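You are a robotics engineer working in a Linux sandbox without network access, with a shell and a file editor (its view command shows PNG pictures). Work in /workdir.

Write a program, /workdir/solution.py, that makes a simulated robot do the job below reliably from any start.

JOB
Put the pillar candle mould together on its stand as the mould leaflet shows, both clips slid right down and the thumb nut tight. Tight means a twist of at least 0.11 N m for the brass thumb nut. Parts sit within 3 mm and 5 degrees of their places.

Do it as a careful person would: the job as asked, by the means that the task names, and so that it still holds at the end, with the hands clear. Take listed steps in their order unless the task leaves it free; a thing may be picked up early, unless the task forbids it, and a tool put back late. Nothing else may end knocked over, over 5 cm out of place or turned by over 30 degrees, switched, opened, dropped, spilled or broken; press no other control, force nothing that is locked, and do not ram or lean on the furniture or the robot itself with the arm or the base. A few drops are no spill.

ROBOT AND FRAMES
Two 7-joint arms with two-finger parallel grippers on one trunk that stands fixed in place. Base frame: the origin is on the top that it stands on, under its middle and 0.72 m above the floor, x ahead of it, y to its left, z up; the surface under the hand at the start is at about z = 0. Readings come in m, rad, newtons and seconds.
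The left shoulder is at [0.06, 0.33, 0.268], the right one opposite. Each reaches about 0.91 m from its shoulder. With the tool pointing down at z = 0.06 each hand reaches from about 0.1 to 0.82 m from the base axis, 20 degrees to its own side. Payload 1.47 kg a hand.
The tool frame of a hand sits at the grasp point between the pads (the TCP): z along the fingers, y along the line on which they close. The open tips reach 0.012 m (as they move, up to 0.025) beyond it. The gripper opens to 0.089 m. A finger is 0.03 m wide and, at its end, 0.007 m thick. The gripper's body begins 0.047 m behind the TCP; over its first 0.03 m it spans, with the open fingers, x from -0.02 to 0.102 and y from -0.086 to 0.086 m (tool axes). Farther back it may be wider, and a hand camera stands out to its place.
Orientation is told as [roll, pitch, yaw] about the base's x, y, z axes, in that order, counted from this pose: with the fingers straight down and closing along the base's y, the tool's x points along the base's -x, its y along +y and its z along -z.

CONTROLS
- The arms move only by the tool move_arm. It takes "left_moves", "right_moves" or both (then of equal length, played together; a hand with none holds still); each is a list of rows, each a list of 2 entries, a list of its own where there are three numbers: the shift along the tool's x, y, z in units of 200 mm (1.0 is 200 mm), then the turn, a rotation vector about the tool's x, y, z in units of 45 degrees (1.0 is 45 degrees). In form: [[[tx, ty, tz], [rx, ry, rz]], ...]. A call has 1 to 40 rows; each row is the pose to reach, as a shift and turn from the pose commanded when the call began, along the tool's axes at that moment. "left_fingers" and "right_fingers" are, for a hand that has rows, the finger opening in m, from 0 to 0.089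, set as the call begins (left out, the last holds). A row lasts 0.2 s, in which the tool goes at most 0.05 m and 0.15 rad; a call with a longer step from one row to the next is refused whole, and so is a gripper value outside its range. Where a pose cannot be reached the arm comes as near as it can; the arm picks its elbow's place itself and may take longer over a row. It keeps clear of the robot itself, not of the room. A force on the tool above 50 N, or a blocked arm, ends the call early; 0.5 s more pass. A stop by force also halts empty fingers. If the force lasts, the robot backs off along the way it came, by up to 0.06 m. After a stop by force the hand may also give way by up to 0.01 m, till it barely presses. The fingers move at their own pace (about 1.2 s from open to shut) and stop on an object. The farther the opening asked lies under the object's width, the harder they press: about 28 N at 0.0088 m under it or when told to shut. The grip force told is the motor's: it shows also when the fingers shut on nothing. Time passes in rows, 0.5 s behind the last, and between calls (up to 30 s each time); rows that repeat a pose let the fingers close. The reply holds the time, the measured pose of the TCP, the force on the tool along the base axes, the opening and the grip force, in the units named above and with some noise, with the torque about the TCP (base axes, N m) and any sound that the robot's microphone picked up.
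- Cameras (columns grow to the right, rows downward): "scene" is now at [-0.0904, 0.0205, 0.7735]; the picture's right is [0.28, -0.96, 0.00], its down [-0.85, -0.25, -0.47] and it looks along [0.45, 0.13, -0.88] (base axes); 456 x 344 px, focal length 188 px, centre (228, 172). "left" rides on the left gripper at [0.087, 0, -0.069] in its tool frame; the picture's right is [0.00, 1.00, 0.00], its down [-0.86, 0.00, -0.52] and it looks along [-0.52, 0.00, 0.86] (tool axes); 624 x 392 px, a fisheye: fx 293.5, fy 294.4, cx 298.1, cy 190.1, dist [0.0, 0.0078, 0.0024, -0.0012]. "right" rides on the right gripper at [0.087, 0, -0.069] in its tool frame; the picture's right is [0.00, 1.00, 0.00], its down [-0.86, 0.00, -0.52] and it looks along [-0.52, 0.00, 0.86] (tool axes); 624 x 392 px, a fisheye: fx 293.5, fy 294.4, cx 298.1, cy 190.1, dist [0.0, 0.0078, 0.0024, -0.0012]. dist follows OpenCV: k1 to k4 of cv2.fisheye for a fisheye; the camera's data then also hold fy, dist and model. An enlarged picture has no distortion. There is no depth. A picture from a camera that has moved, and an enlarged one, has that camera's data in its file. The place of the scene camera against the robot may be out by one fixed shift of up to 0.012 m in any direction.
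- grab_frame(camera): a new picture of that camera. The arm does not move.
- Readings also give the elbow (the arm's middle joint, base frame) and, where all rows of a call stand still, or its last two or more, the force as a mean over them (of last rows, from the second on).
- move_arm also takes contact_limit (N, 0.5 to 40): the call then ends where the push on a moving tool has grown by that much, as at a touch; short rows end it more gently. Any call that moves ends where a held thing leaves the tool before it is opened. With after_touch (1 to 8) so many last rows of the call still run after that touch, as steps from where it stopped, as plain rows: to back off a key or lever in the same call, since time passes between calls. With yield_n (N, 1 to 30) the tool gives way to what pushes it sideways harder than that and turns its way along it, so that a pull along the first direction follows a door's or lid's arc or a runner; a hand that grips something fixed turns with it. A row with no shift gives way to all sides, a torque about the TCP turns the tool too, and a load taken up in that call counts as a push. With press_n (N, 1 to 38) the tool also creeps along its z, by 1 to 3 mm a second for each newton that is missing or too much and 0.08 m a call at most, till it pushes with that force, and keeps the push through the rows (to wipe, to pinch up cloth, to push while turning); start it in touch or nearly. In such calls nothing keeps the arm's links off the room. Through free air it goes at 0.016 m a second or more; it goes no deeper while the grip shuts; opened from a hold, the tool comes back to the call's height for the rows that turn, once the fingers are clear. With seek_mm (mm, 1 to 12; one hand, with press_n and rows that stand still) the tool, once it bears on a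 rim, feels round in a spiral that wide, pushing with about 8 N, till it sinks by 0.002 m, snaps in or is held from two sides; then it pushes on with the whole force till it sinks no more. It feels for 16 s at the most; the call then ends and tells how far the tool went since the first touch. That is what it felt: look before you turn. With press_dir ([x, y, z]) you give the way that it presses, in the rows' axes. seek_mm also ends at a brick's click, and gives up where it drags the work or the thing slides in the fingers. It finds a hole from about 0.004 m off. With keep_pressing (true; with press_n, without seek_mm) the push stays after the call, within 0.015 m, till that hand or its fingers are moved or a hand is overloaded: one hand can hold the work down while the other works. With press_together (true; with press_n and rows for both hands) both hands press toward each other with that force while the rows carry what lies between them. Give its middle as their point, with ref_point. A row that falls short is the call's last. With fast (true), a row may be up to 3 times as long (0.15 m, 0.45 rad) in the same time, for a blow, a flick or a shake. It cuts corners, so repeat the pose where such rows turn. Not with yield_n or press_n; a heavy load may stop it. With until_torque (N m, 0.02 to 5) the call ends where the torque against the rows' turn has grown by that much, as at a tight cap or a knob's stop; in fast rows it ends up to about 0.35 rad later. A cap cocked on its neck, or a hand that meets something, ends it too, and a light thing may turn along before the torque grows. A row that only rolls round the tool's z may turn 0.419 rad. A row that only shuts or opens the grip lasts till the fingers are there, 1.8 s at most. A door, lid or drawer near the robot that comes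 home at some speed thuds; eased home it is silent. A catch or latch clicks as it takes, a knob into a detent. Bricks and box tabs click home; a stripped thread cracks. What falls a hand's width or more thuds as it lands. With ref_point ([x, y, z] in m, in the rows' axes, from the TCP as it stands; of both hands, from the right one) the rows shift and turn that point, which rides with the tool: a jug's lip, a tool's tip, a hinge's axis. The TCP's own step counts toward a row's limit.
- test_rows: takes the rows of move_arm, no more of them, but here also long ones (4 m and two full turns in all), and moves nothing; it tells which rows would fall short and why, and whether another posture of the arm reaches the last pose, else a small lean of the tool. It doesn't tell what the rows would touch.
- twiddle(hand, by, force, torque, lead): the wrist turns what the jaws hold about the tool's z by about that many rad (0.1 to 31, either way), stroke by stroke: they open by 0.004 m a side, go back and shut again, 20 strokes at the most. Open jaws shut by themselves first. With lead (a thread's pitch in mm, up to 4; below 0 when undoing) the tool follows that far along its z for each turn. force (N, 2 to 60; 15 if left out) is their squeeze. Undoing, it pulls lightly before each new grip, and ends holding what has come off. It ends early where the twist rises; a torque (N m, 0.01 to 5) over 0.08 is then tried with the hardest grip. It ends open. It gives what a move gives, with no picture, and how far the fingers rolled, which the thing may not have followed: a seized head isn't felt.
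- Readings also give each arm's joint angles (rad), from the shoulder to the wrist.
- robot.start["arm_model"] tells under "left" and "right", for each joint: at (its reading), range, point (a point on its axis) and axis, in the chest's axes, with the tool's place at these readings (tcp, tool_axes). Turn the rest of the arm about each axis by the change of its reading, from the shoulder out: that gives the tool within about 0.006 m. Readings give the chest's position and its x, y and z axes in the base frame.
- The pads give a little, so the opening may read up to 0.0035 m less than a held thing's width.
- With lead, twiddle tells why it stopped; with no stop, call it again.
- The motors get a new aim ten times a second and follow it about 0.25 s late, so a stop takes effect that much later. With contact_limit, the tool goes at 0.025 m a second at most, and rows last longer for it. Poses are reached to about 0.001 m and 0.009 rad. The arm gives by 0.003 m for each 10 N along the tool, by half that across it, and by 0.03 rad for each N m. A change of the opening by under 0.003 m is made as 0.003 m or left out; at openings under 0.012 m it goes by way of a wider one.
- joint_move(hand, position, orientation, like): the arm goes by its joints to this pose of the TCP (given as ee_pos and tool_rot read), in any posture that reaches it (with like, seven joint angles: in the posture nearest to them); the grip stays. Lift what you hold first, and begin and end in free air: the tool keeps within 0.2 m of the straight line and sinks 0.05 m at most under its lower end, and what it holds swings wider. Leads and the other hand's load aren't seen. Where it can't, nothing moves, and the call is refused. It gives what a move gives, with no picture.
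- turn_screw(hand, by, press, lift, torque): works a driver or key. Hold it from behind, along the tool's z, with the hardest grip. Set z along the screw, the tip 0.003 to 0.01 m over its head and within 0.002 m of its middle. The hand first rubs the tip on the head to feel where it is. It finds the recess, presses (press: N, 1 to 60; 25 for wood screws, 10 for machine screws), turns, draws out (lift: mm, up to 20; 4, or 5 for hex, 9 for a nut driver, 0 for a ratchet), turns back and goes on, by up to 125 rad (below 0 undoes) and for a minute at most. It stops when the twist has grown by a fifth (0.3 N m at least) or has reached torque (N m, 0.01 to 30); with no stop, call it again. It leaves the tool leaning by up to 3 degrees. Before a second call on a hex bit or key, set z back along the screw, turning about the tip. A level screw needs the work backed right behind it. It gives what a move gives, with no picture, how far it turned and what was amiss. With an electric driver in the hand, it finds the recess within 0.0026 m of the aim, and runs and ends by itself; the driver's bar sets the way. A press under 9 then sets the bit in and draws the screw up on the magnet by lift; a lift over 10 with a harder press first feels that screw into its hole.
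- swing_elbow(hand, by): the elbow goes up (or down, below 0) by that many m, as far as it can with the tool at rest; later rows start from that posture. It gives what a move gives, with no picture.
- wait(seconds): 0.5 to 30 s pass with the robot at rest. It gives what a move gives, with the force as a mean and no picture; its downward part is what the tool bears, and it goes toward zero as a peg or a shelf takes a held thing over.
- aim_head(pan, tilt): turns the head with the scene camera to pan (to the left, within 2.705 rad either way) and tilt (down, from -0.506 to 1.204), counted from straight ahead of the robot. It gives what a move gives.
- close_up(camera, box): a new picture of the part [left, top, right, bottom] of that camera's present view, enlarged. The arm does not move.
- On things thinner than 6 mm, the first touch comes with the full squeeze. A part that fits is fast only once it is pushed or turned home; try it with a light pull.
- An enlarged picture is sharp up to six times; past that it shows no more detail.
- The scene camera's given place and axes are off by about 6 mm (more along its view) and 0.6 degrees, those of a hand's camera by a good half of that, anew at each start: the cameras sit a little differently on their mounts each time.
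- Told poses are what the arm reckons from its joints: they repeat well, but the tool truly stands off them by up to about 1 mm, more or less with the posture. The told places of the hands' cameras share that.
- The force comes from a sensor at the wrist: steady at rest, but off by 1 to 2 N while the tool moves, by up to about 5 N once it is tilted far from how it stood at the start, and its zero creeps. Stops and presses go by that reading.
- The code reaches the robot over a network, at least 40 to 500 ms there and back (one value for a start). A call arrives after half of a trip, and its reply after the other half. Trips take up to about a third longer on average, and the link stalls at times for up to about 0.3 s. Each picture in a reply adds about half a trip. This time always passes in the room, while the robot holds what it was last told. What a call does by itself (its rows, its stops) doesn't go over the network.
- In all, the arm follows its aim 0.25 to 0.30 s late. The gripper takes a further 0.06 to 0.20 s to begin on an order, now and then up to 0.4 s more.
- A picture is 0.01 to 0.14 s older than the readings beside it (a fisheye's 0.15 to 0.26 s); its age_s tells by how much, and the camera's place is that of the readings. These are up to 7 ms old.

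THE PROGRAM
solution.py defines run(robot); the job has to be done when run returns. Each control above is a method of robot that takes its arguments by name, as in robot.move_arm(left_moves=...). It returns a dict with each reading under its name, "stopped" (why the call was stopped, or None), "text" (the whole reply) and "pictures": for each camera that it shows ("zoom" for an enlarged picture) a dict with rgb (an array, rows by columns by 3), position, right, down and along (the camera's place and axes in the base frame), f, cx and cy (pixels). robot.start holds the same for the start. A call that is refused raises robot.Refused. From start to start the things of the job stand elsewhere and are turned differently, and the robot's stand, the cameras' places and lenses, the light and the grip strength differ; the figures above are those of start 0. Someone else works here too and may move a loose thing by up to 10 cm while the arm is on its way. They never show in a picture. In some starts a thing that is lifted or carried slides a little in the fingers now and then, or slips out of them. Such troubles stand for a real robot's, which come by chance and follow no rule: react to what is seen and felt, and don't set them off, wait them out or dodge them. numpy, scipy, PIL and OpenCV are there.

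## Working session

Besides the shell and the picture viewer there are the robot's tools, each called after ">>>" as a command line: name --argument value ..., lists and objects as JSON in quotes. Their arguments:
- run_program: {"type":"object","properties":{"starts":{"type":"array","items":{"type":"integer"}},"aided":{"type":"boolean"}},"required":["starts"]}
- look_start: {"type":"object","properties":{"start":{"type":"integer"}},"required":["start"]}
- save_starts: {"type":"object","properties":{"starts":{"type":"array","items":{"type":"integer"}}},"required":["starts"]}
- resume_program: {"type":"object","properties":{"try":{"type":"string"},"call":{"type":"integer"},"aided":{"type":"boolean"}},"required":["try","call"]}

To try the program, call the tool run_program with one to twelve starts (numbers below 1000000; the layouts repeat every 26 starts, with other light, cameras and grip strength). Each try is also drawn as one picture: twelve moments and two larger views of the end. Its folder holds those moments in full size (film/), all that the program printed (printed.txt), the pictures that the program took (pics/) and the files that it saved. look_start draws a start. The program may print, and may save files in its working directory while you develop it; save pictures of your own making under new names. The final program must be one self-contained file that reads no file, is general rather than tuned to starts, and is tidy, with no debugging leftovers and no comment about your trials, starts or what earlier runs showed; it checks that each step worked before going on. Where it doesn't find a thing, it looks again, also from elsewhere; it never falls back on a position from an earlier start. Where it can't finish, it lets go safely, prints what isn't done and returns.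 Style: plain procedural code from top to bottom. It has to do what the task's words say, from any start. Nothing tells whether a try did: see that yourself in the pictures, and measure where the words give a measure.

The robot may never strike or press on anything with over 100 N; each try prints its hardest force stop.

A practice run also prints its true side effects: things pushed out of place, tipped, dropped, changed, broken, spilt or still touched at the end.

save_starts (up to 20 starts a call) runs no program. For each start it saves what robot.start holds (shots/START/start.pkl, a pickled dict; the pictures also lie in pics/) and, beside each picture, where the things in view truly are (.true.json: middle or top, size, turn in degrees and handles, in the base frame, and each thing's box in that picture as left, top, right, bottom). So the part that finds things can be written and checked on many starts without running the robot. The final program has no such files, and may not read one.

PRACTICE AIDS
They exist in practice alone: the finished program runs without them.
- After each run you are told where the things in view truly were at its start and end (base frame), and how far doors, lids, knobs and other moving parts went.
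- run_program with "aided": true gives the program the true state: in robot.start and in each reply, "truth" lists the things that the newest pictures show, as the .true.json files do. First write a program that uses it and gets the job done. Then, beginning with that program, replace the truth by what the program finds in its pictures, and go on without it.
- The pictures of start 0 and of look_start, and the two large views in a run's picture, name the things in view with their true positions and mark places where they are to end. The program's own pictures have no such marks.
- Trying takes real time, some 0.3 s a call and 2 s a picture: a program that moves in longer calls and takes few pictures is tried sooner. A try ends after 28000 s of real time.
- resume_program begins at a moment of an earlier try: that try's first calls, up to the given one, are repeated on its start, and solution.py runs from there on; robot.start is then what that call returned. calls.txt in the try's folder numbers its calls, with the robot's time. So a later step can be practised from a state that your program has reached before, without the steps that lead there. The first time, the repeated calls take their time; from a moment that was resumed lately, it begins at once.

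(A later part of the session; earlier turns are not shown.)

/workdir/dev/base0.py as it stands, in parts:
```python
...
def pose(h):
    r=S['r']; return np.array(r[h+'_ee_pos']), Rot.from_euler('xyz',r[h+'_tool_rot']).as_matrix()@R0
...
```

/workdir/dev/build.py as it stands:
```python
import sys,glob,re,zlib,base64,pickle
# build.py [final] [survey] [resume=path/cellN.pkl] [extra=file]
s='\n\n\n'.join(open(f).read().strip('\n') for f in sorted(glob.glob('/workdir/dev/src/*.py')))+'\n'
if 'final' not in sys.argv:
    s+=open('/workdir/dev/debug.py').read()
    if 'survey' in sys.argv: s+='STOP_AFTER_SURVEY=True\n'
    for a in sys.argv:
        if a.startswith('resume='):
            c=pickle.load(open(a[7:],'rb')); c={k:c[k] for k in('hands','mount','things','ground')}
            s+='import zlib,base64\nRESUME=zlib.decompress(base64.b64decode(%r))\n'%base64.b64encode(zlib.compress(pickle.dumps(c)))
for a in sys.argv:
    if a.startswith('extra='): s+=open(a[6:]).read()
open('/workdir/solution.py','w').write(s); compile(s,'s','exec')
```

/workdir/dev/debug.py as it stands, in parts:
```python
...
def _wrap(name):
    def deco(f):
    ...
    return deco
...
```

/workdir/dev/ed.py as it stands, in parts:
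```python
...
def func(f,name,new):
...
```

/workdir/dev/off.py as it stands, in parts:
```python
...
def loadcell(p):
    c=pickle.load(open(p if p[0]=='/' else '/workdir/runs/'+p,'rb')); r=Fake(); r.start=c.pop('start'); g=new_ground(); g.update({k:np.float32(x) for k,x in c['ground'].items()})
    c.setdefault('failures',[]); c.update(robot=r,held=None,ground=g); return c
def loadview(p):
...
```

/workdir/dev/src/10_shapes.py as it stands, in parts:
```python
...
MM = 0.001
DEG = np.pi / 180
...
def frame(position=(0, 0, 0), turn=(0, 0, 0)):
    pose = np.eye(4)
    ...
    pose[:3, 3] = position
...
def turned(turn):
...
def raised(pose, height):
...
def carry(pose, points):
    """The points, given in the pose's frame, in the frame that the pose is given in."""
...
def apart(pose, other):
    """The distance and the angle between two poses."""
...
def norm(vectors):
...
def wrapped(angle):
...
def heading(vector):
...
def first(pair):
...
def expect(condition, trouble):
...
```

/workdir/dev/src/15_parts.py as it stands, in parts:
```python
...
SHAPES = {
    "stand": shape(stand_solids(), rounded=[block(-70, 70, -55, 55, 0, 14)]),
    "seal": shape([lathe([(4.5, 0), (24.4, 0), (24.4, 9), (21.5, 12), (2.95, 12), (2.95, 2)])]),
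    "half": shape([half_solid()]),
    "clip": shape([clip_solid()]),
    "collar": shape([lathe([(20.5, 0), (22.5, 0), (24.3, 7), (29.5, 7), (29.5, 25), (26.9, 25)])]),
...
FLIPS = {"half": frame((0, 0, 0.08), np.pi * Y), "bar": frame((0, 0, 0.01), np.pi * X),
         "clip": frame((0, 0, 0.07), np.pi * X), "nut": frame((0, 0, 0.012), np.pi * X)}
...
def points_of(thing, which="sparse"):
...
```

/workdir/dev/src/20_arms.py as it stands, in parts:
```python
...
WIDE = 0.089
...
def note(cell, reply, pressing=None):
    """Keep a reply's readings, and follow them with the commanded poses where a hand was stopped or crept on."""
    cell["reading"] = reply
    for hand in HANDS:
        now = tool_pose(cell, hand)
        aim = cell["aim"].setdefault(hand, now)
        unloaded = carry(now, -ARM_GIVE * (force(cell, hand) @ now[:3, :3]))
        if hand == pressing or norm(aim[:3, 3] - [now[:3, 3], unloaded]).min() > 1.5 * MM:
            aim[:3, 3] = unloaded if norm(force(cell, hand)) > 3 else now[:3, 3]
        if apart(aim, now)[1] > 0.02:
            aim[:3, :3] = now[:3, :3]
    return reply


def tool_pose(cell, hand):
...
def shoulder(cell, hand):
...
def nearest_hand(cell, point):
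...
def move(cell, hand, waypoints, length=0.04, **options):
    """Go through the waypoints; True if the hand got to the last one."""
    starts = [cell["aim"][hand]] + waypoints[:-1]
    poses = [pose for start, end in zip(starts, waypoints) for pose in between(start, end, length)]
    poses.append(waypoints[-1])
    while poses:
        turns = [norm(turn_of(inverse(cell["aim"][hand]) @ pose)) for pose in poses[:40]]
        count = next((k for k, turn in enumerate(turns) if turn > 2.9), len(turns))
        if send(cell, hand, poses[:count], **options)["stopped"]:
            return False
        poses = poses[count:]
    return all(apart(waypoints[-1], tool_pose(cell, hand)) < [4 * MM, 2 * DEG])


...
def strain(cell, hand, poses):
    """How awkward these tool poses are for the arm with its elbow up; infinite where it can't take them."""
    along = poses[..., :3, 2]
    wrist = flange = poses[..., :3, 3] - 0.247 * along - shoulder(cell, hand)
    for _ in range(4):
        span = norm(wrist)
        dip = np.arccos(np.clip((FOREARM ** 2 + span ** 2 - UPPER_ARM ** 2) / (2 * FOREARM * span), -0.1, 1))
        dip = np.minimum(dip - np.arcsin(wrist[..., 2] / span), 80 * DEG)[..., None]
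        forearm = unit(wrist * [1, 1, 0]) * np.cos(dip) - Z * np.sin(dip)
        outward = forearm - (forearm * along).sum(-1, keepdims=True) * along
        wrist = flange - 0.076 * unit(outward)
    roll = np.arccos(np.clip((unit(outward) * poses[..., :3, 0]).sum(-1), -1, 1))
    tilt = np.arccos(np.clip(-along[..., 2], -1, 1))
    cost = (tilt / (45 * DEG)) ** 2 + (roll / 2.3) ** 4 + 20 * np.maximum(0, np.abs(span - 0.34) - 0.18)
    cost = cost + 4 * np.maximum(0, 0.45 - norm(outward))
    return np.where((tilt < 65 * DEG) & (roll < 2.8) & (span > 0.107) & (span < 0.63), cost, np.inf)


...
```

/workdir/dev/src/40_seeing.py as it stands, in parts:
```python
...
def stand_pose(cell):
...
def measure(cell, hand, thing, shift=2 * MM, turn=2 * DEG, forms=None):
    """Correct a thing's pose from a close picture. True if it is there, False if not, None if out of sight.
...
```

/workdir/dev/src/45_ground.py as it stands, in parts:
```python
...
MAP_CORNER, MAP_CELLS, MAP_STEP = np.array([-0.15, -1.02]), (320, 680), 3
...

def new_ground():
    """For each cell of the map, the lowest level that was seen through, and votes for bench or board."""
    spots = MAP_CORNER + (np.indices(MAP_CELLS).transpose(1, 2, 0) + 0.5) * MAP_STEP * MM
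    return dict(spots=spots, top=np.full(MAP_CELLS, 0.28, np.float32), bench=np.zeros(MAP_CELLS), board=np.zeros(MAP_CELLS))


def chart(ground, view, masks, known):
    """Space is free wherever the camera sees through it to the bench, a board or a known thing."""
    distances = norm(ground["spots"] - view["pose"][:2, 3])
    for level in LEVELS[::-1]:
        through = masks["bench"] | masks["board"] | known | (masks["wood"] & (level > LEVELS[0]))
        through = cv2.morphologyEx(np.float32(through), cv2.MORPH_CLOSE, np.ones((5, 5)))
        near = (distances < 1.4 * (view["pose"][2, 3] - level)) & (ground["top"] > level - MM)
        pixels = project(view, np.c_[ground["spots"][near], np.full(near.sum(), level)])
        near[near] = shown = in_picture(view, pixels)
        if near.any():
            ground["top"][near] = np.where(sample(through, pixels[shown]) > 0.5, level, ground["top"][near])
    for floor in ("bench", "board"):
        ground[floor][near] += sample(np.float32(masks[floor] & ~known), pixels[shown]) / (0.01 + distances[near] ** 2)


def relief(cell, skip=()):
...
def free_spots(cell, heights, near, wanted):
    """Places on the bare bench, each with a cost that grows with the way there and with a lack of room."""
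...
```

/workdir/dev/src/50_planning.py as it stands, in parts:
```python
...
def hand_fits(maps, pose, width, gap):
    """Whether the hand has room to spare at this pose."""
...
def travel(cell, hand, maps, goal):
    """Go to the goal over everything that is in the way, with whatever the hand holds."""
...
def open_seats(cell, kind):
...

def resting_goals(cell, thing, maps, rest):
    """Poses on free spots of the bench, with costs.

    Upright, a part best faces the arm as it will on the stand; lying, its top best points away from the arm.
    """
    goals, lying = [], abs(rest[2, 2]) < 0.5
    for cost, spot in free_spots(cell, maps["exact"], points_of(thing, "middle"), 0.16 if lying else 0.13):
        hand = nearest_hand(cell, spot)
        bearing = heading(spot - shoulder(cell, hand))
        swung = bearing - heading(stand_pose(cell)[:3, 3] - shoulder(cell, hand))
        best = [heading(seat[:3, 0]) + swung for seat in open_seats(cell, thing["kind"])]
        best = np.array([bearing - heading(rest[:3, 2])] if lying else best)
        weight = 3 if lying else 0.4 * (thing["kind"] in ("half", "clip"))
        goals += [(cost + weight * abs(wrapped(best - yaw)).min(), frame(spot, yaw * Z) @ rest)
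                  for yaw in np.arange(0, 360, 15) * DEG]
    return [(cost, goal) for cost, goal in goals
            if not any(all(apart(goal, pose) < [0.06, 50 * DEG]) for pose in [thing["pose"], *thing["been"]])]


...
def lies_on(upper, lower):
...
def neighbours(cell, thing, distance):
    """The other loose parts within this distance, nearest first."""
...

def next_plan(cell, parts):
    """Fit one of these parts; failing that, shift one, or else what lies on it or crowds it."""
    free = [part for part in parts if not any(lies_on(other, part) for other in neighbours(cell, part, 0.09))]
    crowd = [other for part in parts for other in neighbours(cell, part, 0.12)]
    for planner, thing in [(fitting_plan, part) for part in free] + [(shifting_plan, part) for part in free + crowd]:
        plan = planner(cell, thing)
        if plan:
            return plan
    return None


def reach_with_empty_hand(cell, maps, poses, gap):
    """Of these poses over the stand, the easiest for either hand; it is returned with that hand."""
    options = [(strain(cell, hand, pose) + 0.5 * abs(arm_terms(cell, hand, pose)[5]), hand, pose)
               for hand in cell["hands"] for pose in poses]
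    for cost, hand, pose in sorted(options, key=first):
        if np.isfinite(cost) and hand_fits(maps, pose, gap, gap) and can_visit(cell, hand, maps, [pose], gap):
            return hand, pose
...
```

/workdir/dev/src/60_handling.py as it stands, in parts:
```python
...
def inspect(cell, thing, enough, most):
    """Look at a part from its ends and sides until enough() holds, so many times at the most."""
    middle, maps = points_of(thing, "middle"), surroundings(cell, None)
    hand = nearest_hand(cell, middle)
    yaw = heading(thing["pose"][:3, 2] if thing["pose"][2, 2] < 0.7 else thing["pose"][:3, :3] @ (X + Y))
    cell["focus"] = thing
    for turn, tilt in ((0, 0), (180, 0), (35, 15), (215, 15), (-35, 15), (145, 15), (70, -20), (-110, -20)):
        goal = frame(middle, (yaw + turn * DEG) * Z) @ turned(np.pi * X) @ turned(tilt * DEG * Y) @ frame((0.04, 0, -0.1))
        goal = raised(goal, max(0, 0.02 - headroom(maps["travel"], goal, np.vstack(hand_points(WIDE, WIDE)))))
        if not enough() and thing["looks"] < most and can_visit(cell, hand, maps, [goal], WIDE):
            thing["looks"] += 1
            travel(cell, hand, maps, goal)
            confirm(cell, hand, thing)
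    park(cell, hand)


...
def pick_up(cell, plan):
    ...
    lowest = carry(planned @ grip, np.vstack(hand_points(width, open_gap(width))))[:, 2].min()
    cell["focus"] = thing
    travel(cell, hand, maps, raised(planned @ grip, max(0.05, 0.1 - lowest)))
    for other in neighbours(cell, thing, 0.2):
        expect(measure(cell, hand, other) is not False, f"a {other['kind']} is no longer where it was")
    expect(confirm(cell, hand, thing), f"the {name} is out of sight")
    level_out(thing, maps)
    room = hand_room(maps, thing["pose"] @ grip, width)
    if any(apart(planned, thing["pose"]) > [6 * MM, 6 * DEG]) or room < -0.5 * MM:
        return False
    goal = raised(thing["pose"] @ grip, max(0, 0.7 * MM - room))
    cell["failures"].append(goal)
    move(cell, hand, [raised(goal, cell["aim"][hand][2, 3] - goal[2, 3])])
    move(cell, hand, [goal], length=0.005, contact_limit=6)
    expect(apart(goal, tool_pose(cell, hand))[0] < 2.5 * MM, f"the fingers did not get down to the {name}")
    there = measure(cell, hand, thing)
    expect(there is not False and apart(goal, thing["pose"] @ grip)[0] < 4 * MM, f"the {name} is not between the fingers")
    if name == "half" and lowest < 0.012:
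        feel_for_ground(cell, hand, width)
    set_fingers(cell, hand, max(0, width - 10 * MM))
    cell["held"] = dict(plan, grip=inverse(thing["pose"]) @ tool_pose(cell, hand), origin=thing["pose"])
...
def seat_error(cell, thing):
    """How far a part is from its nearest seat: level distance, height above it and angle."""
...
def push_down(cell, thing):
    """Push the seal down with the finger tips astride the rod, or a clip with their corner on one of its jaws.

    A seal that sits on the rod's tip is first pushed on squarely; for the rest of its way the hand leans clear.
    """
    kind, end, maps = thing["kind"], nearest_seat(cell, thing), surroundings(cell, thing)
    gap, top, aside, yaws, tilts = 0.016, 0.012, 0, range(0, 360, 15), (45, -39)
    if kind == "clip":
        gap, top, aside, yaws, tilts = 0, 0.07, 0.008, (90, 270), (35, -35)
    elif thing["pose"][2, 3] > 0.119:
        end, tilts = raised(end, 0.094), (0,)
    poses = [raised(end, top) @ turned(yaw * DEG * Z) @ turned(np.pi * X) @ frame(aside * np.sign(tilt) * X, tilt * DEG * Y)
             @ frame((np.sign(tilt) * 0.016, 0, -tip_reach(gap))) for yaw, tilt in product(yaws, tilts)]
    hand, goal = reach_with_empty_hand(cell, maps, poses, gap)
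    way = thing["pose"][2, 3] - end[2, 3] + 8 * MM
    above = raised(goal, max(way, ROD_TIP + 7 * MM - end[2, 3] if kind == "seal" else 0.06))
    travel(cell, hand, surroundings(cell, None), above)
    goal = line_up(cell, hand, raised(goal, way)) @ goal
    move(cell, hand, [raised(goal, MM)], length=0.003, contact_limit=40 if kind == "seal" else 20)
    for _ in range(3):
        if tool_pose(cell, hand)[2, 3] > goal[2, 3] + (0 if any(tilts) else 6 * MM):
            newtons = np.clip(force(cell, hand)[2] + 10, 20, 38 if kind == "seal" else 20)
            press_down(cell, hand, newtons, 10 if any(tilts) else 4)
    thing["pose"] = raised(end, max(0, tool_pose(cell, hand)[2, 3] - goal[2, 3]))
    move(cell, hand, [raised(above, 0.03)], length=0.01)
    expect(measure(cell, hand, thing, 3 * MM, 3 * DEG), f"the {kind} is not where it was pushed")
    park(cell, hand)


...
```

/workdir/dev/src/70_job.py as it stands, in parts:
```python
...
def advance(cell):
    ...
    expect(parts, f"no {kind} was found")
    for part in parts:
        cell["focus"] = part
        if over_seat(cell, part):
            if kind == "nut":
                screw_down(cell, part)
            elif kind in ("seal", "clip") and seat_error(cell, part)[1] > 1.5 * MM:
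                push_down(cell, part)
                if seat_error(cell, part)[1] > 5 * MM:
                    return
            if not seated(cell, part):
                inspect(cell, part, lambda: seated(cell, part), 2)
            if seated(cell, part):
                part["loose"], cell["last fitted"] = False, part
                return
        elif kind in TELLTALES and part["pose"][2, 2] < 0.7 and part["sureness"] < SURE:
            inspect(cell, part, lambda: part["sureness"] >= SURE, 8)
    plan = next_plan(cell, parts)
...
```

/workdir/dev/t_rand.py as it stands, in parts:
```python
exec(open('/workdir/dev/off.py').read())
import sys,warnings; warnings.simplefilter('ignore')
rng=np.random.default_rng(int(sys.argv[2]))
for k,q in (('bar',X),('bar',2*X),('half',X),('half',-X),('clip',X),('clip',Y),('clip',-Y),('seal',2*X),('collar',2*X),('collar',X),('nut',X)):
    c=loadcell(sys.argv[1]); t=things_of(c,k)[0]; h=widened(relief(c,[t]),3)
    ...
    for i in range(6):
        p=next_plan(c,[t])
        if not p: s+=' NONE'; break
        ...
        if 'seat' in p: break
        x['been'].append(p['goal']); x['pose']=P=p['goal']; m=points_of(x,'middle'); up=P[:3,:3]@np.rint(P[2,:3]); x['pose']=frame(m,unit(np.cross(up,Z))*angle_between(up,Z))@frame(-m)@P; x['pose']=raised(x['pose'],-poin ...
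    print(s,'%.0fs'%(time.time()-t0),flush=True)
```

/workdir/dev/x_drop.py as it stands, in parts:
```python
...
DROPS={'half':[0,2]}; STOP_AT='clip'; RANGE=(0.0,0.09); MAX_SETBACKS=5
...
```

```bash
cd /workdir && cat > /tmp/e.py <<'E'
import sys; sys.path.insert(0,'/workdir/dev'); from ed import *
func('45','new_ground','''
def new_ground():
    """For each cell of the map, the lowest level that was seen through, and votes for bench or board.

    The wall is taken to stand where the bench was last seen, ahead of the robot.
    """
    spots = MAP_CORNER + (np.indices(MAP_CELLS).transpose(1, 2, 0) + 0.5) * MAP_STEP * MM
    return dict(spots=spots, top=np.full(MAP_CELLS, 0.28, np.float32), bench=np.zeros(MAP_CELLS),
                board=np.zeros(MAP_CELLS), wall=0.0)
''')
sub('45','''/ (0.01 + distances[near] ** 2)
''','''/ (0.01 + distances[near] ** 2)
    ground["wall"] = np.max(ground["spots"][(ground["bench"] > ground["board"]).sum(1) > 30, 0, 0], initial=0.55)
''')
sub('20','''    return np.where((tilt < 65 * DEG) & (roll < 2.8) & (span > 0.107) & (span < 0.63), cost, np.inf)
''','''    foremost = np.maximum(poses[..., 0, :] @ [0, 0, -0.26, 1] + 0.07, poses[..., 0, :] @ [0.1, 0, -0.08, 1] + 0.04)
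    possible = (tilt < 65 * DEG) & (roll < 2.8) & (span > 0.107) & (span < 0.63) & (foremost < cell["ground"]["wall"])
    return np.where(possible, cost, np.inf)
''')
sub('20','''    """How awkward these tool poses are for the arm with its elbow up; infinite where it can't take them."""
''','''    """How awkward these tool poses are for the arm with its elbow up.

    It is infinite where the arm can't take them, or where the wrist or the camera would meet the wall.
    """
''')
sub('20','''        if apart(aim, now)[1] > 0.02:
''','''        if apart(aim, now)[1] > 0.02 or f"({hand} hand): the held thing left" in reply["text"]:
''')
sub('20','''    return all(apart(waypoints[-1], tool_pose(cell, hand)) < [4 * MM, 2 * DEG])
''','''    slack = 4 * MM + 0.015 * apart(starts[0], waypoints[-1])[0]
    return all(apart(waypoints[-1], tool_pose(cell, hand)) < [slack, 2 * DEG])
''')
func('50','resting_goals','''
def regrip_cost(cell, thing, maps, goal):
    """How awkward it will be to take the part up again from this pose.

    Upright, it best faces the arm as it will on the stand. Lying, it has to be taken aslant from its top end.
    """
    spot = carry(goal, SHAPES[thing["kind"]]["middle"])
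    hand = nearest_hand(cell, spot)
    if abs(goal[2, 2]) < 0.5:
        aslant = frame((*spot[:2], 0.03), heading(goal[:3, 2]) * Z) @ turned(225 * DEG * Y)
        return strain(cell, hand, aslant) + 4 * (not hand_fits(maps, aslant, WIDE, WIDE))
    swung = heading(spot - shoulder(cell, hand)) - heading(stand_pose(cell)[:3, 3] - shoulder(cell, hand))
    turns = [wrapped(heading(seat[:3, 0]) + swung - heading(goal[:3, 0])) for seat in open_seats(cell, thing["kind"])]
    return 0.4 * np.abs(turns).min() * (thing["kind"] in ("half", "clip"))


def resting_goals(cell, thing, maps, rest):
    """Poses on free spots of the bench where the thing has not been yet, with costs."""
    spots = free_spots(cell, maps["exact"], points_of(thing, "middle"), 0.16 if abs(rest[2, 2]) < 0.5 else 0.13)
    goals = [(cost, frame(spot, yaw * DEG * Z) @ rest) for cost, spot in spots for yaw in range(0, 360, 15)]
    return [(cost + regrip_cost(cell, thing, maps, goal), goal) for cost, goal in goals
            if not any(all(apart(goal, pose) < [0.06, 50 * DEG]) for pose in [thing["pose"], *thing["been"]])]
''')
func('50','next_plan','''
def next_plan(cell, parts):
    """Fit one of these parts; failing that, shift one, or else what lies on it or crowds it.

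    What has fallen onto the stand is in the way of the rest and comes first.
    """
    strays = [thing for thing in cell["things"]
              if thing["loose"] and norm((points_of(thing) - stand_pose(cell)[:3, 3])[:, :2]).min() < 0.045]
    free = [part for part in strays or parts if not any(lies_on(other, part) for other in neighbours(cell, part, 0.09))]
    crowd = [other for part in strays or parts for other in neighbours(cell, part, 0.12)]
    due = [part for part in free if part["kind"] == parts[0]["kind"]]
    for planner, thing in [(fitting_plan, part) for part in due] + [(shifting_plan, part) for part in free + crowd]:
        plan = planner(cell, thing)
        if plan:
            return plan
    return None
''')
sub('60','''    cell["focus"] = thing
    travel(cell, hand, maps, raised(planned @ grip''','''    cell["focus"] = thing
    cell["failures"].append(planned @ grip)
    travel(cell, hand, maps, raised(planned @ grip''')
sub('60','''room < -0.5 * MM:
        return False
''','''room < -0.5 * MM:
        cell["failures"].pop()
        return False
''')
sub('60','''    cell["failures"].append(goal)
''','')
sub('60','''    thing["pose"] = raised(end, max(0, tool_pose(cell, hand)[2, 3] - goal[2, 3]))
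    move(cell, hand, [raised(above, 0.03)], length=0.01)
    expect(measure(cell, hand, thing, 3 * MM, 3 * DEG), f"the {kind} is not where it was pushed")
''','''    thing.update(pose=raised(end, max(0, tool_pose(cell, hand)[2, 3] - goal[2, 3])), doubted=True, looks=0)
    move(cell, hand, [raised(above, 0.03)], length=0.01)
    measure(cell, hand, thing, 3 * MM, 3 * DEG)
''')
sub('70','''                if seat_error(cell, part)[1] > 5 * MM:
''','''                if part["doubted"] or seat_error(cell, part)[1] > 5 * MM:
''')
E
python3 /tmp/e.py && python3 - <<'E'
s=open('/workdir/dev/off.py').read()
s=s.replace("    c.setdefault('failures',[]);","    g['wall']=np.max(g['spots'][(g['bench']>g['board']).sum(1)>30,0,0]); c.setdefault('last fitted',None)\n    c.setdefault('failures',[]);")
open('/workdir/dev/off.py','w').write(s)
s=open('/workdir/dev/t_rand.py').read()
s=s.replace("-points_of(x,'corners')[:,2].min())\n","-points_of(x,'corners')[:,2].min())\n        if k in('clip','nut') and x['pose'][2,2]<-.5: x['pose']=x['pose']@FLIPS[k]\n")
s=s.replace("for k,q in (('bar',X)","for k,q in (('half',X),('half',-X))*5 if 'half' in sys.argv else (('bar',X)")
open('/workdir/dev/t_rand.py','w').write(s)
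E
ls runs/027_start33/cell*; (python3 dev/t_rand.py 027_start33/$(ls runs/027_start33 | grep cell | sort -V | sed -n 4p) 1 -0.35 half > /tmp/o1 &  python3 dev/t_rand.py 025_start22/$(ls runs/025_start22 | grep cell | sort -V | sed -n 4p) 2 0.05 half > /tmp/o2; wait); cat /tmp/o1 /tmp/o2
```

```text
runs/027_start33/cell102.pkl
runs/027_start33/cell146.pkl
runs/027_start33/cell164.pkl
runs/027_start33/cell186.pkl
runs/027_start33/cell202.pkl
runs/027_start33/cell226.pkl
runs/027_start33/cell248.pkl
runs/027_start33/cell251.pkl
runs/027_start33/cell270.pkl
runs/027_start33/cell289.pkl
runs/027_start33/cell39.pkl
runs/027_start33/cell64.pkl
runs/027_start33/cell74.pkl
runs/027_start33/cell84.pkl
half [1. 0. 0.] at [ 0.36 -0.36]: ha90(w80,10,10) ha0(w80,30,60) FIT(w80,20,17) 19s
half [-1. -0. -0.] at [ 0.18 -0.09]: ha0(w80,45,45) FIT(w80,30,27) 11s
half [1. 0. 0.] at [ 0.4 -0.1]: ha0(w80,30,60) FIT(w80,20,17) 10s
half [-1. -0. -0.] at [ 0.37 -0.19]: ha0(w80,35,55) FIT(w80,15,18) 10s
half [1. 0. 0.] at [0.39 0.03]: ha0(w80,30,60) FIT(w80,20,17) 9s
half [-1. -0. -0.] at [ 0.41 -0.42]: ha0(w80,45,45) FIT(w80,25,22) 10s
half [1. 0. 0.] at [0.33 0.02]: ha0(w80,55,35) FIT(w80,15,18) 10s
half [-1. -0. -0.] at [ 0.32 -0.23]: ha0(w80,45,45) FIT(w80,30,27) 10s
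half [1. 0. 0.] at [ 0.34 -0.23]: ha0(w80,35,55) FIT(w80,20,17) 9s
half [-1. -0. -0.] at [ 0.45 -0.08]: ha0(w80,35,55) FIT(w80,15,18) 9s
half [1. 0. 0.] at [0.35 0.1 ]: ha0(w80,30,60) FIT(w80,5,2) 23s
half [-1. -0. -0.] at [0.35 0.16]: ha0(w80,45,45) FIT(w80,0,3) 17s
half [1. 0. 0.] at [0.25 0.13]: ha0(w80,35,55) FIT(w80,5,2) 16s
half [-1. -0. -0.] at [0.41 0.06]: ha0(w80,45,45) FIT(w80,0,3) 19s
half [1. 0. 0.] at [ 0.39 -0.02]: ha0(w80,30,60) FIT(w80,5,2) 17s
half [-1. -0. -0.] at [0.32 0.12]: ha0(w80,45,45) FIT(w80,5,8) 17s
half [1. 0. 0.] at [0.32 0.17]: ha0(w80,30,60) FIT(w80,5,2) 18s
half [-1. -0. -0.] at [0.32 0.16]: ha0(w80,45,45) FIT(w80,0,3) 16s
half [1. 0. 0.] at [0.45 0.04]: ha0(w80,55,35) FIT(w80,0,3) 14s
half [-1. -0. -0.] at [0.43 0.4 ]: ha0(w80,35,55) FIT(w80,5,2) 14s
```

```bash
cd /workdir && cat > /tmp/x2.py <<'E'
@_wrap('get_ready')
def _(g,cell):
    global DROPS,STOP_AT,RANGE,MAX_SETBACKS
    g(cell); MAX_SETBACKS=10; STOP_AT=None
    if stand_pose(cell)[1,3]>-0.3: DROPS={'seal':[0],'clip':[0],'collar':[0],'bar':[0],'nut':[0]}; RANGE=(0.01,0.15)
E
python3 dev/build.py extra=dev/x_drop.py extra=/tmp/x2.py
```

```text
(no output)
```

>>> run_program --starts '[33,43,27,29,30,36,37,38]'

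```text
start 33: the program ran to its end; ended at 1081 s after 433 calls; force stops 0; side effects: none; picture: runs/028_start33/film.png
truly, at the start (base frame, m): red rubber seal middle [0.275, -0.184, 0.012], turned 173.0 degrees; mould half middle [0.121, 0.004, 0.046], turned 69.0 degrees; blue mould clip middle [0.25, -0.635, 0.041], turned -80.0 degrees; mould half middle [0.262, -0.048, 0.046], turned 0.0 degrees; blue mould clip middle [0.239, -0.571, 0.041], turned -80.0 degrees; yellow pouring collar middle [0.14, -0.093, 0.019], turned -126.0 degrees; centring bar middle [0.124, -0.684, 0.011], turned -58.0 degrees; brass thumb nut middle [0.18, -0.703, 0.012], turned 10.0 degrees; mould clip board middle [0.201, -0.643, 0.012], turned -80.0 degrees; mould shell board middle [0.197, -0.084, 0.003], turned -95.0 degrees; drilled craft stick middle [0.27, 0.148, 0.015], turned -90.0 degrees; drilled craft stick middle [0.27, 0.196, 0.015], turned -90.0 degrees; sticky-footed wick middle [0.15, 0.151, 0.037], turned 0.0 degrees; stick board middle [0.27, 0.22, 0.007], turned -90.0 degrees; drilled craft stick middle [0.27, 0.244, 0.015], turned -90.0 degrees
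truly, at the end (base frame, m): red rubber seal middle [0.186, -0.39, 0.02], turned 115.0 degrees; mould half middle [0.172, -0.39, 0.054], turned 90.0 degrees; blue mould clip middle [0.185, -0.352, 0.057], turned 90.0 degrees; mould half middle [0.199, -0.39, 0.054], turned -90.0 degrees; blue mould clip middle [0.185, -0.428, 0.057], turned -91.0 degrees; yellow pouring collar middle [0.186, -0.39, 0.099], turned 108.0 degrees; centring bar middle [0.185, -0.39, 0.117], turned -90.0 degrees; brass thumb nut middle [0.185, -0.39, 0.128], turned 29.0 degrees; drilled craft stick middle [0.27, 0.292, 0.015], turned -90.0 degrees; mould stand middle [0.185, -0.39, 0.066], turned -90.0 degrees; pouring board middle [0.2, 0.5, 0.009], turned -90.0 degrees; drilled craft stick middle [0.27, 0.244, 0.015], turned -90.0 degrees; sticky-footed wick middle [0.15, 0.289, 0.037], turned 0.0 degrees; stick board middle [0.27, 0.22, 0.007], turned -90.0 degrees; drilled craft stick middle [0.27, 0.196, 0.015], turned -90.0 degrees; sticky-footed wick middle [0.15, 0.243, 0.037], turned 0.0 degrees
Setback: test drop.
Setback: test drop.
The mould is assembled and the nut is tight.

start 43: the program ran to its end; ended at 1113 s after 440 calls; force stops 0; side effects: none; picture: runs/028_start43/film.png
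truly, at the start (base frame, m): red rubber seal middle [0.296, -0.204, 0.012], turned 165.0 degrees; mould half middle [0.192, -0.05, 0.046], turned -125.0 degrees; blue mould clip middle [0.293, -0.643, 0.041], turned -81.0 degrees; mould half middle [0.316, -0.062, 0.046], turned 171.0 degrees; blue mould clip middle [0.282, -0.578, 0.041], turned -81.0 degrees; yellow pouring collar middle [0.172, -0.225, 0.016], turned -56.0 degrees; centring bar middle [0.225, -0.61, 0.011], turned 179.0 degrees; brass thumb nut middle [0.184, -0.755, 0.012], turned 50.0 degrees; mould shell board middle [0.266, -0.13, 0.003], turned -92.0 degrees; drilled craft stick middle [0.32, 0.098, 0.015], turned -90.0 degrees; drilled craft stick middle [0.32, 0.146, 0.015], turned -90.0 degrees; mould clip board middle [0.244, -0.651, 0.012], turned -81.0 degrees; sticky-footed wick middle [0.2, 0.101, 0.037], turned 0.0 degrees; stick board middle [0.32, 0.17, 0.007], turned -90.0 degrees; drilled craft stick middle [0.32, 0.194, 0.015], turned -90.0 degrees; sticky-footed wick middle [0.2, 0.147, 0.037], turned 0.0 degrees
truly, at the end (base frame, m): red rubber seal middle [0.235, -0.44, 0.02], turned 111.0 degrees; mould half middle [0.221, -0.441, 0.054], turned 89.0 degrees; blue mould clip middle [0.236, -0.403, 0.057], turned 90.0 degrees; mould half middle [0.249, -0.441, 0.054], turned -90.0 degrees; blue mould clip middle [0.235, -0.479, 0.057], turned -91.0 degrees; yellow pouring collar middle [0.235, -0.441, 0.099], turned -128.0 degrees; centring bar middle [0.235, -0.44, 0.117], turned 90.0 degrees; brass thumb nut middle [0.235, -0.44, 0.128], turned 62.0 degrees; pouring board middle [0.25, 0.45, 0.009], turned -90.0 degrees; mould stand middle [0.235, -0.44, 0.066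], turned -90.0 degrees; drilled craft stick middle [0.32, 0.242, 0.015], turned -90.0 degrees; sticky-footed wick middle [0.2, 0.239, 0.037], turned 0.0 degrees; drilled craft stick middle [0.32, 0.194, 0.015], turned -90.0 degrees; mould clip board middle [0.244, -0.651, 0.012], turned -81.0 degrees; sticky-footed wick middle [0.2, 0.193, 0.037], turned 0.0 degrees; stick board middle [0.32, 0.17, 0.007], turned -90.0 degrees
Setback: test drop.
Setback: test drop.
The mould is assembled and the nut is tight.

start 27: the program ran to its end; ended at 1587 s after 896 calls; force stops 0; side effects: none; picture: runs/028_start27/film.png
truly, at the start (base frame, m): red rubber seal middle [0.251, 0.248, 0.012], turned 75.0 degrees; mould half middle [0.177, 0.417, 0.046], turned -140.0 degrees; blue mould clip middle [0.26, -0.2, 0.041], turned -90.0 degrees; mould half middle [0.245, 0.372, 0.046], turned -88.0 degrees; blue mould clip middle [0.26, -0.135, 0.041], turned -90.0 degrees; yellow pouring collar middle [0.137, 0.224, 0.017], turned 115.0 degrees; centring bar middle [0.179, -0.14, 0.011], turned 103.0 degrees; brass thumb nut middle [0.135, -0.259, 0.012], turned 176.0 degrees; mould leaflet middle [0.515, -0.227, 0.133], turned -88.0 degrees; mould clip board middle [0.21, -0.2, 0.012], turned -90.0 degrees; mould stand middle [0.185, 0.01, 0.066], turned -90.0 degrees
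truly, at the end (base frame, m): red rubber seal middle [0.185, 0.01, 0.02], turned 61.0 degrees; mould half middle [0.171, 0.01, 0.054], turned 90.0 degrees; blue mould clip middle [0.185, -0.028, 0.057], turned -90.0 degrees; mould half middle [0.199, 0.01, 0.054], turned -90.0 degrees; blue mould clip middle [0.185, 0.048, 0.057], turned 90.0 degrees; yellow pouring collar middle [0.187, 0.013, 0.104], turned 87.0 degrees; centring bar middle [0.179, -0.14, 0.011], turned 103.0 degrees; brass thumb nut middle [0.135, -0.259, 0.012], turned 176.0 degrees; drilled craft stick middle [0.27, 0.548, 0.015], turned -90.0 degrees; mould shell board middle [0.212, 0.323, 0.003], turned -88.0 degrees; drilled craft stick middle [0.27, 0.596, 0.015], turned -90.0 degrees; mould leaflet middle [0.515, -0.227, 0.133], turned -88.0 degrees; sticky-footed wick middle [0.15, 0.551, 0.037], turned 0.0 degrees; stick board middle [0.27, 0.62, 0.007], turned -90.0 degrees; drilled craft stick middle [0.27, 0.644, 0.015], turned -90.0 degrees; sticky-footed wick middle [0.15, 0.597, 0.037], turned 0.0 degrees
Setback: test drop.
Setback: test drop.
Setback: test drop.
Setback: no collar was found.
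Setback: no collar was found.
Setback: no collar was found.
Setback: no collar was found.
Setback: no collar was found.
Setback: no collar was found.
Setback: no collar was found.
Not done: the collar is not in its place, nor what follows it in the leaflet.

start 29: the program ran to its end; ended at 1531 s after 784 calls; force stops 0; side effects: none; picture: runs/028_start29/film.png
truly, at the start (base frame, m): red rubber seal middle [0.321, 0.21, 0.012], turned -172.0 degrees; mould half middle [0.219, 0.358, 0.046], turned -92.0 degrees; blue mould clip middle [0.305, -0.276, 0.041], turned -100.0 degrees; mould half middle [0.293, 0.373, 0.046], turned 59.0 degrees; blue mould clip middle [0.316, -0.212, 0.041], turned -100.0 degrees; yellow pouring collar middle [0.171, 0.211, 0.016], turned -16.0 degrees; centring bar middle [0.303, -0.354, 0.011], turned -172.0 degrees; brass thumb nut middle [0.164, -0.341, 0.012], turned 159.0 degrees; mould leaflet middle [0.543, -0.354, 0.133], turned -89.0 degrees; mould clip board middle [0.255, -0.268, 0.012], turned -100.0 degrees; mould stand middle [0.235, -0.04, 0.066], turned -90.0 degrees
truly, at the end (base frame, m): red rubber seal middle [0.235, -0.04, 0.02], turned -171.0 degrees; mould half middle [0.249, -0.041, 0.054], turned -90.0 degrees; blue mould clip middle [0.235, -0.078, 0.057], turned -90.0 degrees; mould half middle [0.221, -0.041, 0.054], turned 90.0 degrees; blue mould clip middle [0.235, -0.002, 0.057], turned 90.0 degrees; yellow pouring collar middle [0.235, -0.041, 0.1], turned -39.0 degrees; centring bar middle [0.355, 0.014, 0.008], turned 124.0 degrees; brass thumb nut middle [0.164, -0.341, 0.012], turned 159.0 degrees; mould stand middle [0.235, -0.04, 0.066], turned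 -90.0 degrees; mould clip board middle [0.255, -0.268, 0.012], turned -100.0 degrees; mould shell board middle [0.263, 0.308, 0.003], turned -92.0 degrees; mould leaflet middle [0.543, -0.354, 0.133], turned -89.0 degrees
Setback: test drop.
Setback: a part slipped out of the fingers on the way.
Setback: a part slipped out of the fingers on the way.
Setback: test drop.
Setback: the clip is not between the fingers.
Setback: test drop.
Setback: test drop.
Setback: the bar is not between the fingers.
Setback: there is no way to grip the bar.
Setback: a part slipped out of the fingers on the way.
Setback: a part slipped out of the fingers on the way.

start 30: the program ran to its end; ended at 1507 s after 881 calls; force stops 0; side effects: none; picture: runs/028_start30/film.png
truly, at the start (base frame, m): red rubber seal middle [0.376, 0.163, 0.012], turned -36.0 degrees; mould half middle [0.278, 0.266, 0.046], turned 34.0 degrees; blue mould clip middle [0.35, -0.299, 0.041], turned -95.0 degrees; mould half middle [0.384, 0.273, 0.046], turned 47.0 degrees; blue mould clip middle [0.356, -0.235, 0.041], turned -95.0 degrees; yellow pouring collar middle [0.237, 0.167, 0.017], turned -129.0 degrees; centring bar middle [0.364, -0.384, 0.011], turned 75.0 degrees; brass thumb nut middle [0.218, -0.334, 0.012], turned -171.0 degrees; mould clip board middle [0.3, -0.295, 0.012], turned -95.0 degrees; mould leaflet middle [0.62, -0.364, 0.133], turned -93.0 degrees; mould stand middle [0.285, -0.09, 0.066], turned -90.0 degrees; mould shell board middle [0.323, 0.254, 0.003], turned -85.0 degrees
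truly, at the end (base frame, m): red rubber seal middle [0.285, -0.09, 0.02], turned -72.0 degrees; mould half middle [0.272, -0.089, 0.054], turned 90.0 degrees; blue mould clip middle [0.285, -0.051, 0.057], turned 90.0 degrees; mould half middle [0.299, -0.089, 0.054], turned -90.0 degrees; blue mould clip middle [0.285, -0.128, 0.057], turned -90.0 degrees; yellow pouring collar middle [0.285, -0.084, 0.105], turned -172.0 degrees; centring bar middle [0.364, -0.384, 0.011], turned 75.0 degrees; brass thumb nut middle [0.218, -0.334, 0.012], turned -171.0 degrees; sticky-footed wick middle [0.25, 0.451, 0.037], turned 0.0 degrees; drilled craft stick middle [0.37, 0.448, 0.015], turned -90.0 degrees; sticky-footed wick middle [0.25, 0.497, 0.037], turned 0.0 degrees; drilled craft stick middle [0.37, 0.496, 0.015], turned -90.0 degrees; sticky-footed wick middle [0.25, 0.543, 0.037], turned 0.0 degrees; drilled craft stick middle [0.37, 0.544, 0.015], turned -90.0 degrees; stick board middle [0.37, 0.52, 0.007], turned -90.0 degrees; wick plate middle [0.25, 0.52, 0.002], turned -90.0 degrees
Setback: test drop.
Setback: test drop.
Setback: test drop.
Setback: no collar was found.
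Setback: no collar was found.
Setback: no collar was found.
Setback: no collar was found.
Setback: no collar was found.
Setback: no collar was found.
Setback: no collar was found.
Not done: the collar is not in its place, nor what follows it in the leaflet.

start 36: the program ran to its end; ended at 6853 s after 2782 calls; force stops 0; side effects: none; picture: runs/028_start36/film.png
truly, at the start (base frame, m): red rubber seal middle [0.286, 0.195, 0.011], turned -9.0 degrees; mould half middle [0.191, 0.311, 0.045], turned 6.0 degrees; blue mould clip middle [0.306, -0.262, 0.041], turned -101.0 degrees; mould half middle [0.307, 0.328, 0.046], turned -23.0 degrees; blue mould clip middle [0.319, -0.198, 0.041], turned -101.0 degrees; yellow pouring collar middle [0.198, 0.229, 0.019], turned 69.0 degrees; centring bar middle [0.288, -0.338, 0.011], turned -132.0 degrees; brass thumb nut middle [0.242, -0.293, 0.012], turned -87.0 degrees; mould stand middle [0.235, -0.04, 0.066], turned -90.0 degrees; mould leaflet middle [0.533, -0.355, 0.133], turned -91.0 degrees; mould clip board middle [0.257, -0.252, 0.012], turned -101.0 degrees
truly, at the end (base frame, m): red rubber seal middle [0.427, 0.104, 0.006], turned -105.0 degrees; mould half middle [0.191, 0.311, 0.045], turned 6.0 degrees; blue mould clip middle [0.306, -0.262, 0.041], turned -101.0 degrees; mould half middle [0.307, 0.328, 0.046], turned -23.0 degrees; blue mould clip middle [0.319, -0.198, 0.041], turned -101.0 degrees; yellow pouring collar middle [0.198, 0.229, 0.019], turned 69.0 degrees; centring bar middle [0.288, -0.338, 0.011], turned -132.0 degrees; brass thumb nut middle [0.242, -0.293, 0.012], turned -87.0 degrees; drilled craft stick middle [0.32, 0.498, 0.015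], turned -90.0 degrees; mould leaflet middle [0.533, -0.355, 0.133], turned -91.0 degrees; sticky-footed wick middle [0.2, 0.501, 0.037], turned 0.0 degrees; drilled craft stick middle [0.32, 0.546, 0.015], turned -90.0 degrees; mould shell board middle [0.274, 0.309, 0.003], turned -95.0 degrees; sticky-footed wick middle [0.2, 0.547, 0.037], turned 0.0 degrees; stick board middle [0.32, 0.57, 0.007], turned -90.0 degrees; drilled craft stick middle [0.32, 0.594, 0.015], turned -90.0 degrees
Setback: test drop.
Not done: the seal is not in its place, nor what follows it in the leaflet.

start 37: the program ran to its end; ended at 1598 s after 712 calls; force stops 0; side effects: none; picture: runs/028_start37/film.png
truly, at the start (base frame, m): red rubber seal middle [0.358, 0.359, 0.01], turned -123.0 degrees; mould half middle [0.192, 0.236, 0.046], turned -66.0 degrees; blue mould clip middle [0.297, -0.251, 0.041], turned -92.0 degrees; mould half middle [0.281, 0.332, 0.046], turned -77.0 degrees; blue mould clip middle [0.299, -0.186, 0.041], turned -92.0 degrees; yellow pouring collar middle [0.279, 0.22, 0.019], turned -26.0 degrees; centring bar middle [0.288, -0.332, 0.011], turned -148.0 degrees; brass thumb nut middle [0.176, -0.276, 0.012], turned -39.0 degrees; mould leaflet middle [0.541, -0.297, 0.133], turned -80.0 degrees; mould clip board middle [0.247, -0.249, 0.012], turned -92.0 degrees; mould stand middle [0.235, -0.04, 0.066], turned -90.0 degrees
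truly, at the end (base frame, m): red rubber seal middle [0.235, -0.04, 0.02], turned -120.0 degrees; mould half middle [0.249, -0.04, 0.054], turned -90.0 degrees; blue mould clip middle [0.235, -0.002, 0.057], turned 90.0 degrees; mould half middle [0.221, -0.04, 0.054], turned 90.0 degrees; blue mould clip middle [0.234, -0.079, 0.057], turned -90.0 degrees; yellow pouring collar middle [0.235, -0.04, 0.099], turned -33.0 degrees; centring bar middle [0.235, -0.04, 0.117], turned -90.0 degrees; brass thumb nut middle [0.235, -0.04, 0.128], turned -76.0 degrees; drilled craft stick middle [0.32, 0.498, 0.015], turned -90.0 degrees; sticky-footed wick middle [0.2, 0.501, 0.037], turned 0.0 degrees; drilled craft stick middle [0.32, 0.546, 0.015], turned -90.0 degrees; sticky-footed wick middle [0.2, 0.547, 0.037], turned 0.0 degrees; mould leaflet middle [0.541, -0.297, 0.133], turned -80.0 degrees; mould shell board middle [0.259, 0.3, 0.003], turned -94.0 degrees; stick board middle [0.32, 0.57, 0.007], turned -90.0 degrees; drilled craft stick middle [0.32, 0.594, 0.015], turned -90.0 degrees
Setback: the seal is not between the fingers.
Setback: test drop.
Setback: a part slipped out of the fingers on the way.
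Setback: the half did not come up with the hand.
Setback: test drop.
Setback: test drop.
Setback: test drop.
Setback: test drop.
The mould is assembled and the nut is tight.

start 38: the program ran to its end; ended at 1543 s after 898 calls; force stops 0; side effects: none; picture: runs/028_start38/film.png
truly, at the start (base frame, m): red rubber seal middle [0.3, 0.179, 0.011], turned 122.0 degrees; mould half middle [0.175, 0.384, 0.045], turned 93.0 degrees; blue mould clip middle [0.31, -0.25, 0.041], turned -90.0 degrees; mould half middle [0.289, 0.324, 0.046], turned -11.0 degrees; blue mould clip middle [0.31, -0.185, 0.041], turned -90.0 degrees; yellow pouring collar middle [0.173, 0.188, 0.017], turned -25.0 degrees; centring bar middle [0.242, -0.169, 0.011], turned -59.0 degrees; brass thumb nut middle [0.197, -0.369, 0.006], turned 45.0 degrees; mould leaflet middle [0.565, -0.333, 0.133], turned -87.0 degrees; mould clip board middle [0.26, -0.25, 0.012], turned -90.0 degrees; mould stand middle [0.235, -0.04, 0.066], turned -90.0 degrees; mould shell board middle [0.247, 0.285, 0.003], turned -87.0 degrees
truly, at the end (base frame, m): red rubber seal middle [0.235, -0.04, 0.02], turned 163.0 degrees; mould half middle [0.222, -0.04, 0.054], turned 90.0 degrees; blue mould clip middle [0.235, -0.078, 0.057], turned -90.0 degrees; mould half middle [0.249, -0.04, 0.054], turned -90.0 degrees; blue mould clip middle [0.235, -0.002, 0.057], turned 90.0 degrees; yellow pouring collar middle [0.235, -0.04, 0.1], turned -34.0 degrees; centring bar middle [0.242, -0.169, 0.011], turned -59.0 degrees; brass thumb nut middle [0.197, -0.369, 0.006], turned 45.0 degrees; drilled craft stick middle [0.32, 0.498, 0.015], turned -90.0 degrees; sticky-footed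 wick middle [0.2, 0.501, 0.037], turned 0.0 degrees; drilled craft stick middle [0.32, 0.546, 0.015], turned -90.0 degrees; sticky-footed wick middle [0.2, 0.547, 0.037], turned 0.0 degrees; stick board middle [0.32, 0.57, 0.007], turned -90.0 degrees; mould leaflet middle [0.565, -0.333, 0.133], turned -87.0 degrees; drilled craft stick middle [0.32, 0.594, 0.015], turned -90.0 degrees; mould shell board middle [0.247, 0.285, 0.003], turned -87.0 degrees
Setback: test drop.
Setback: a part slipped out of the fingers on the way.
Setback: a part slipped out of the fingers on the way.
Setback: a part slipped out of the fingers on the way.
Setback: test drop.
Setback: test drop.
Setback: no collar was found.
Setback: no collar was found.
Setback: no collar was found.
Setback: no collar was found.
Setback: no collar was found.
```

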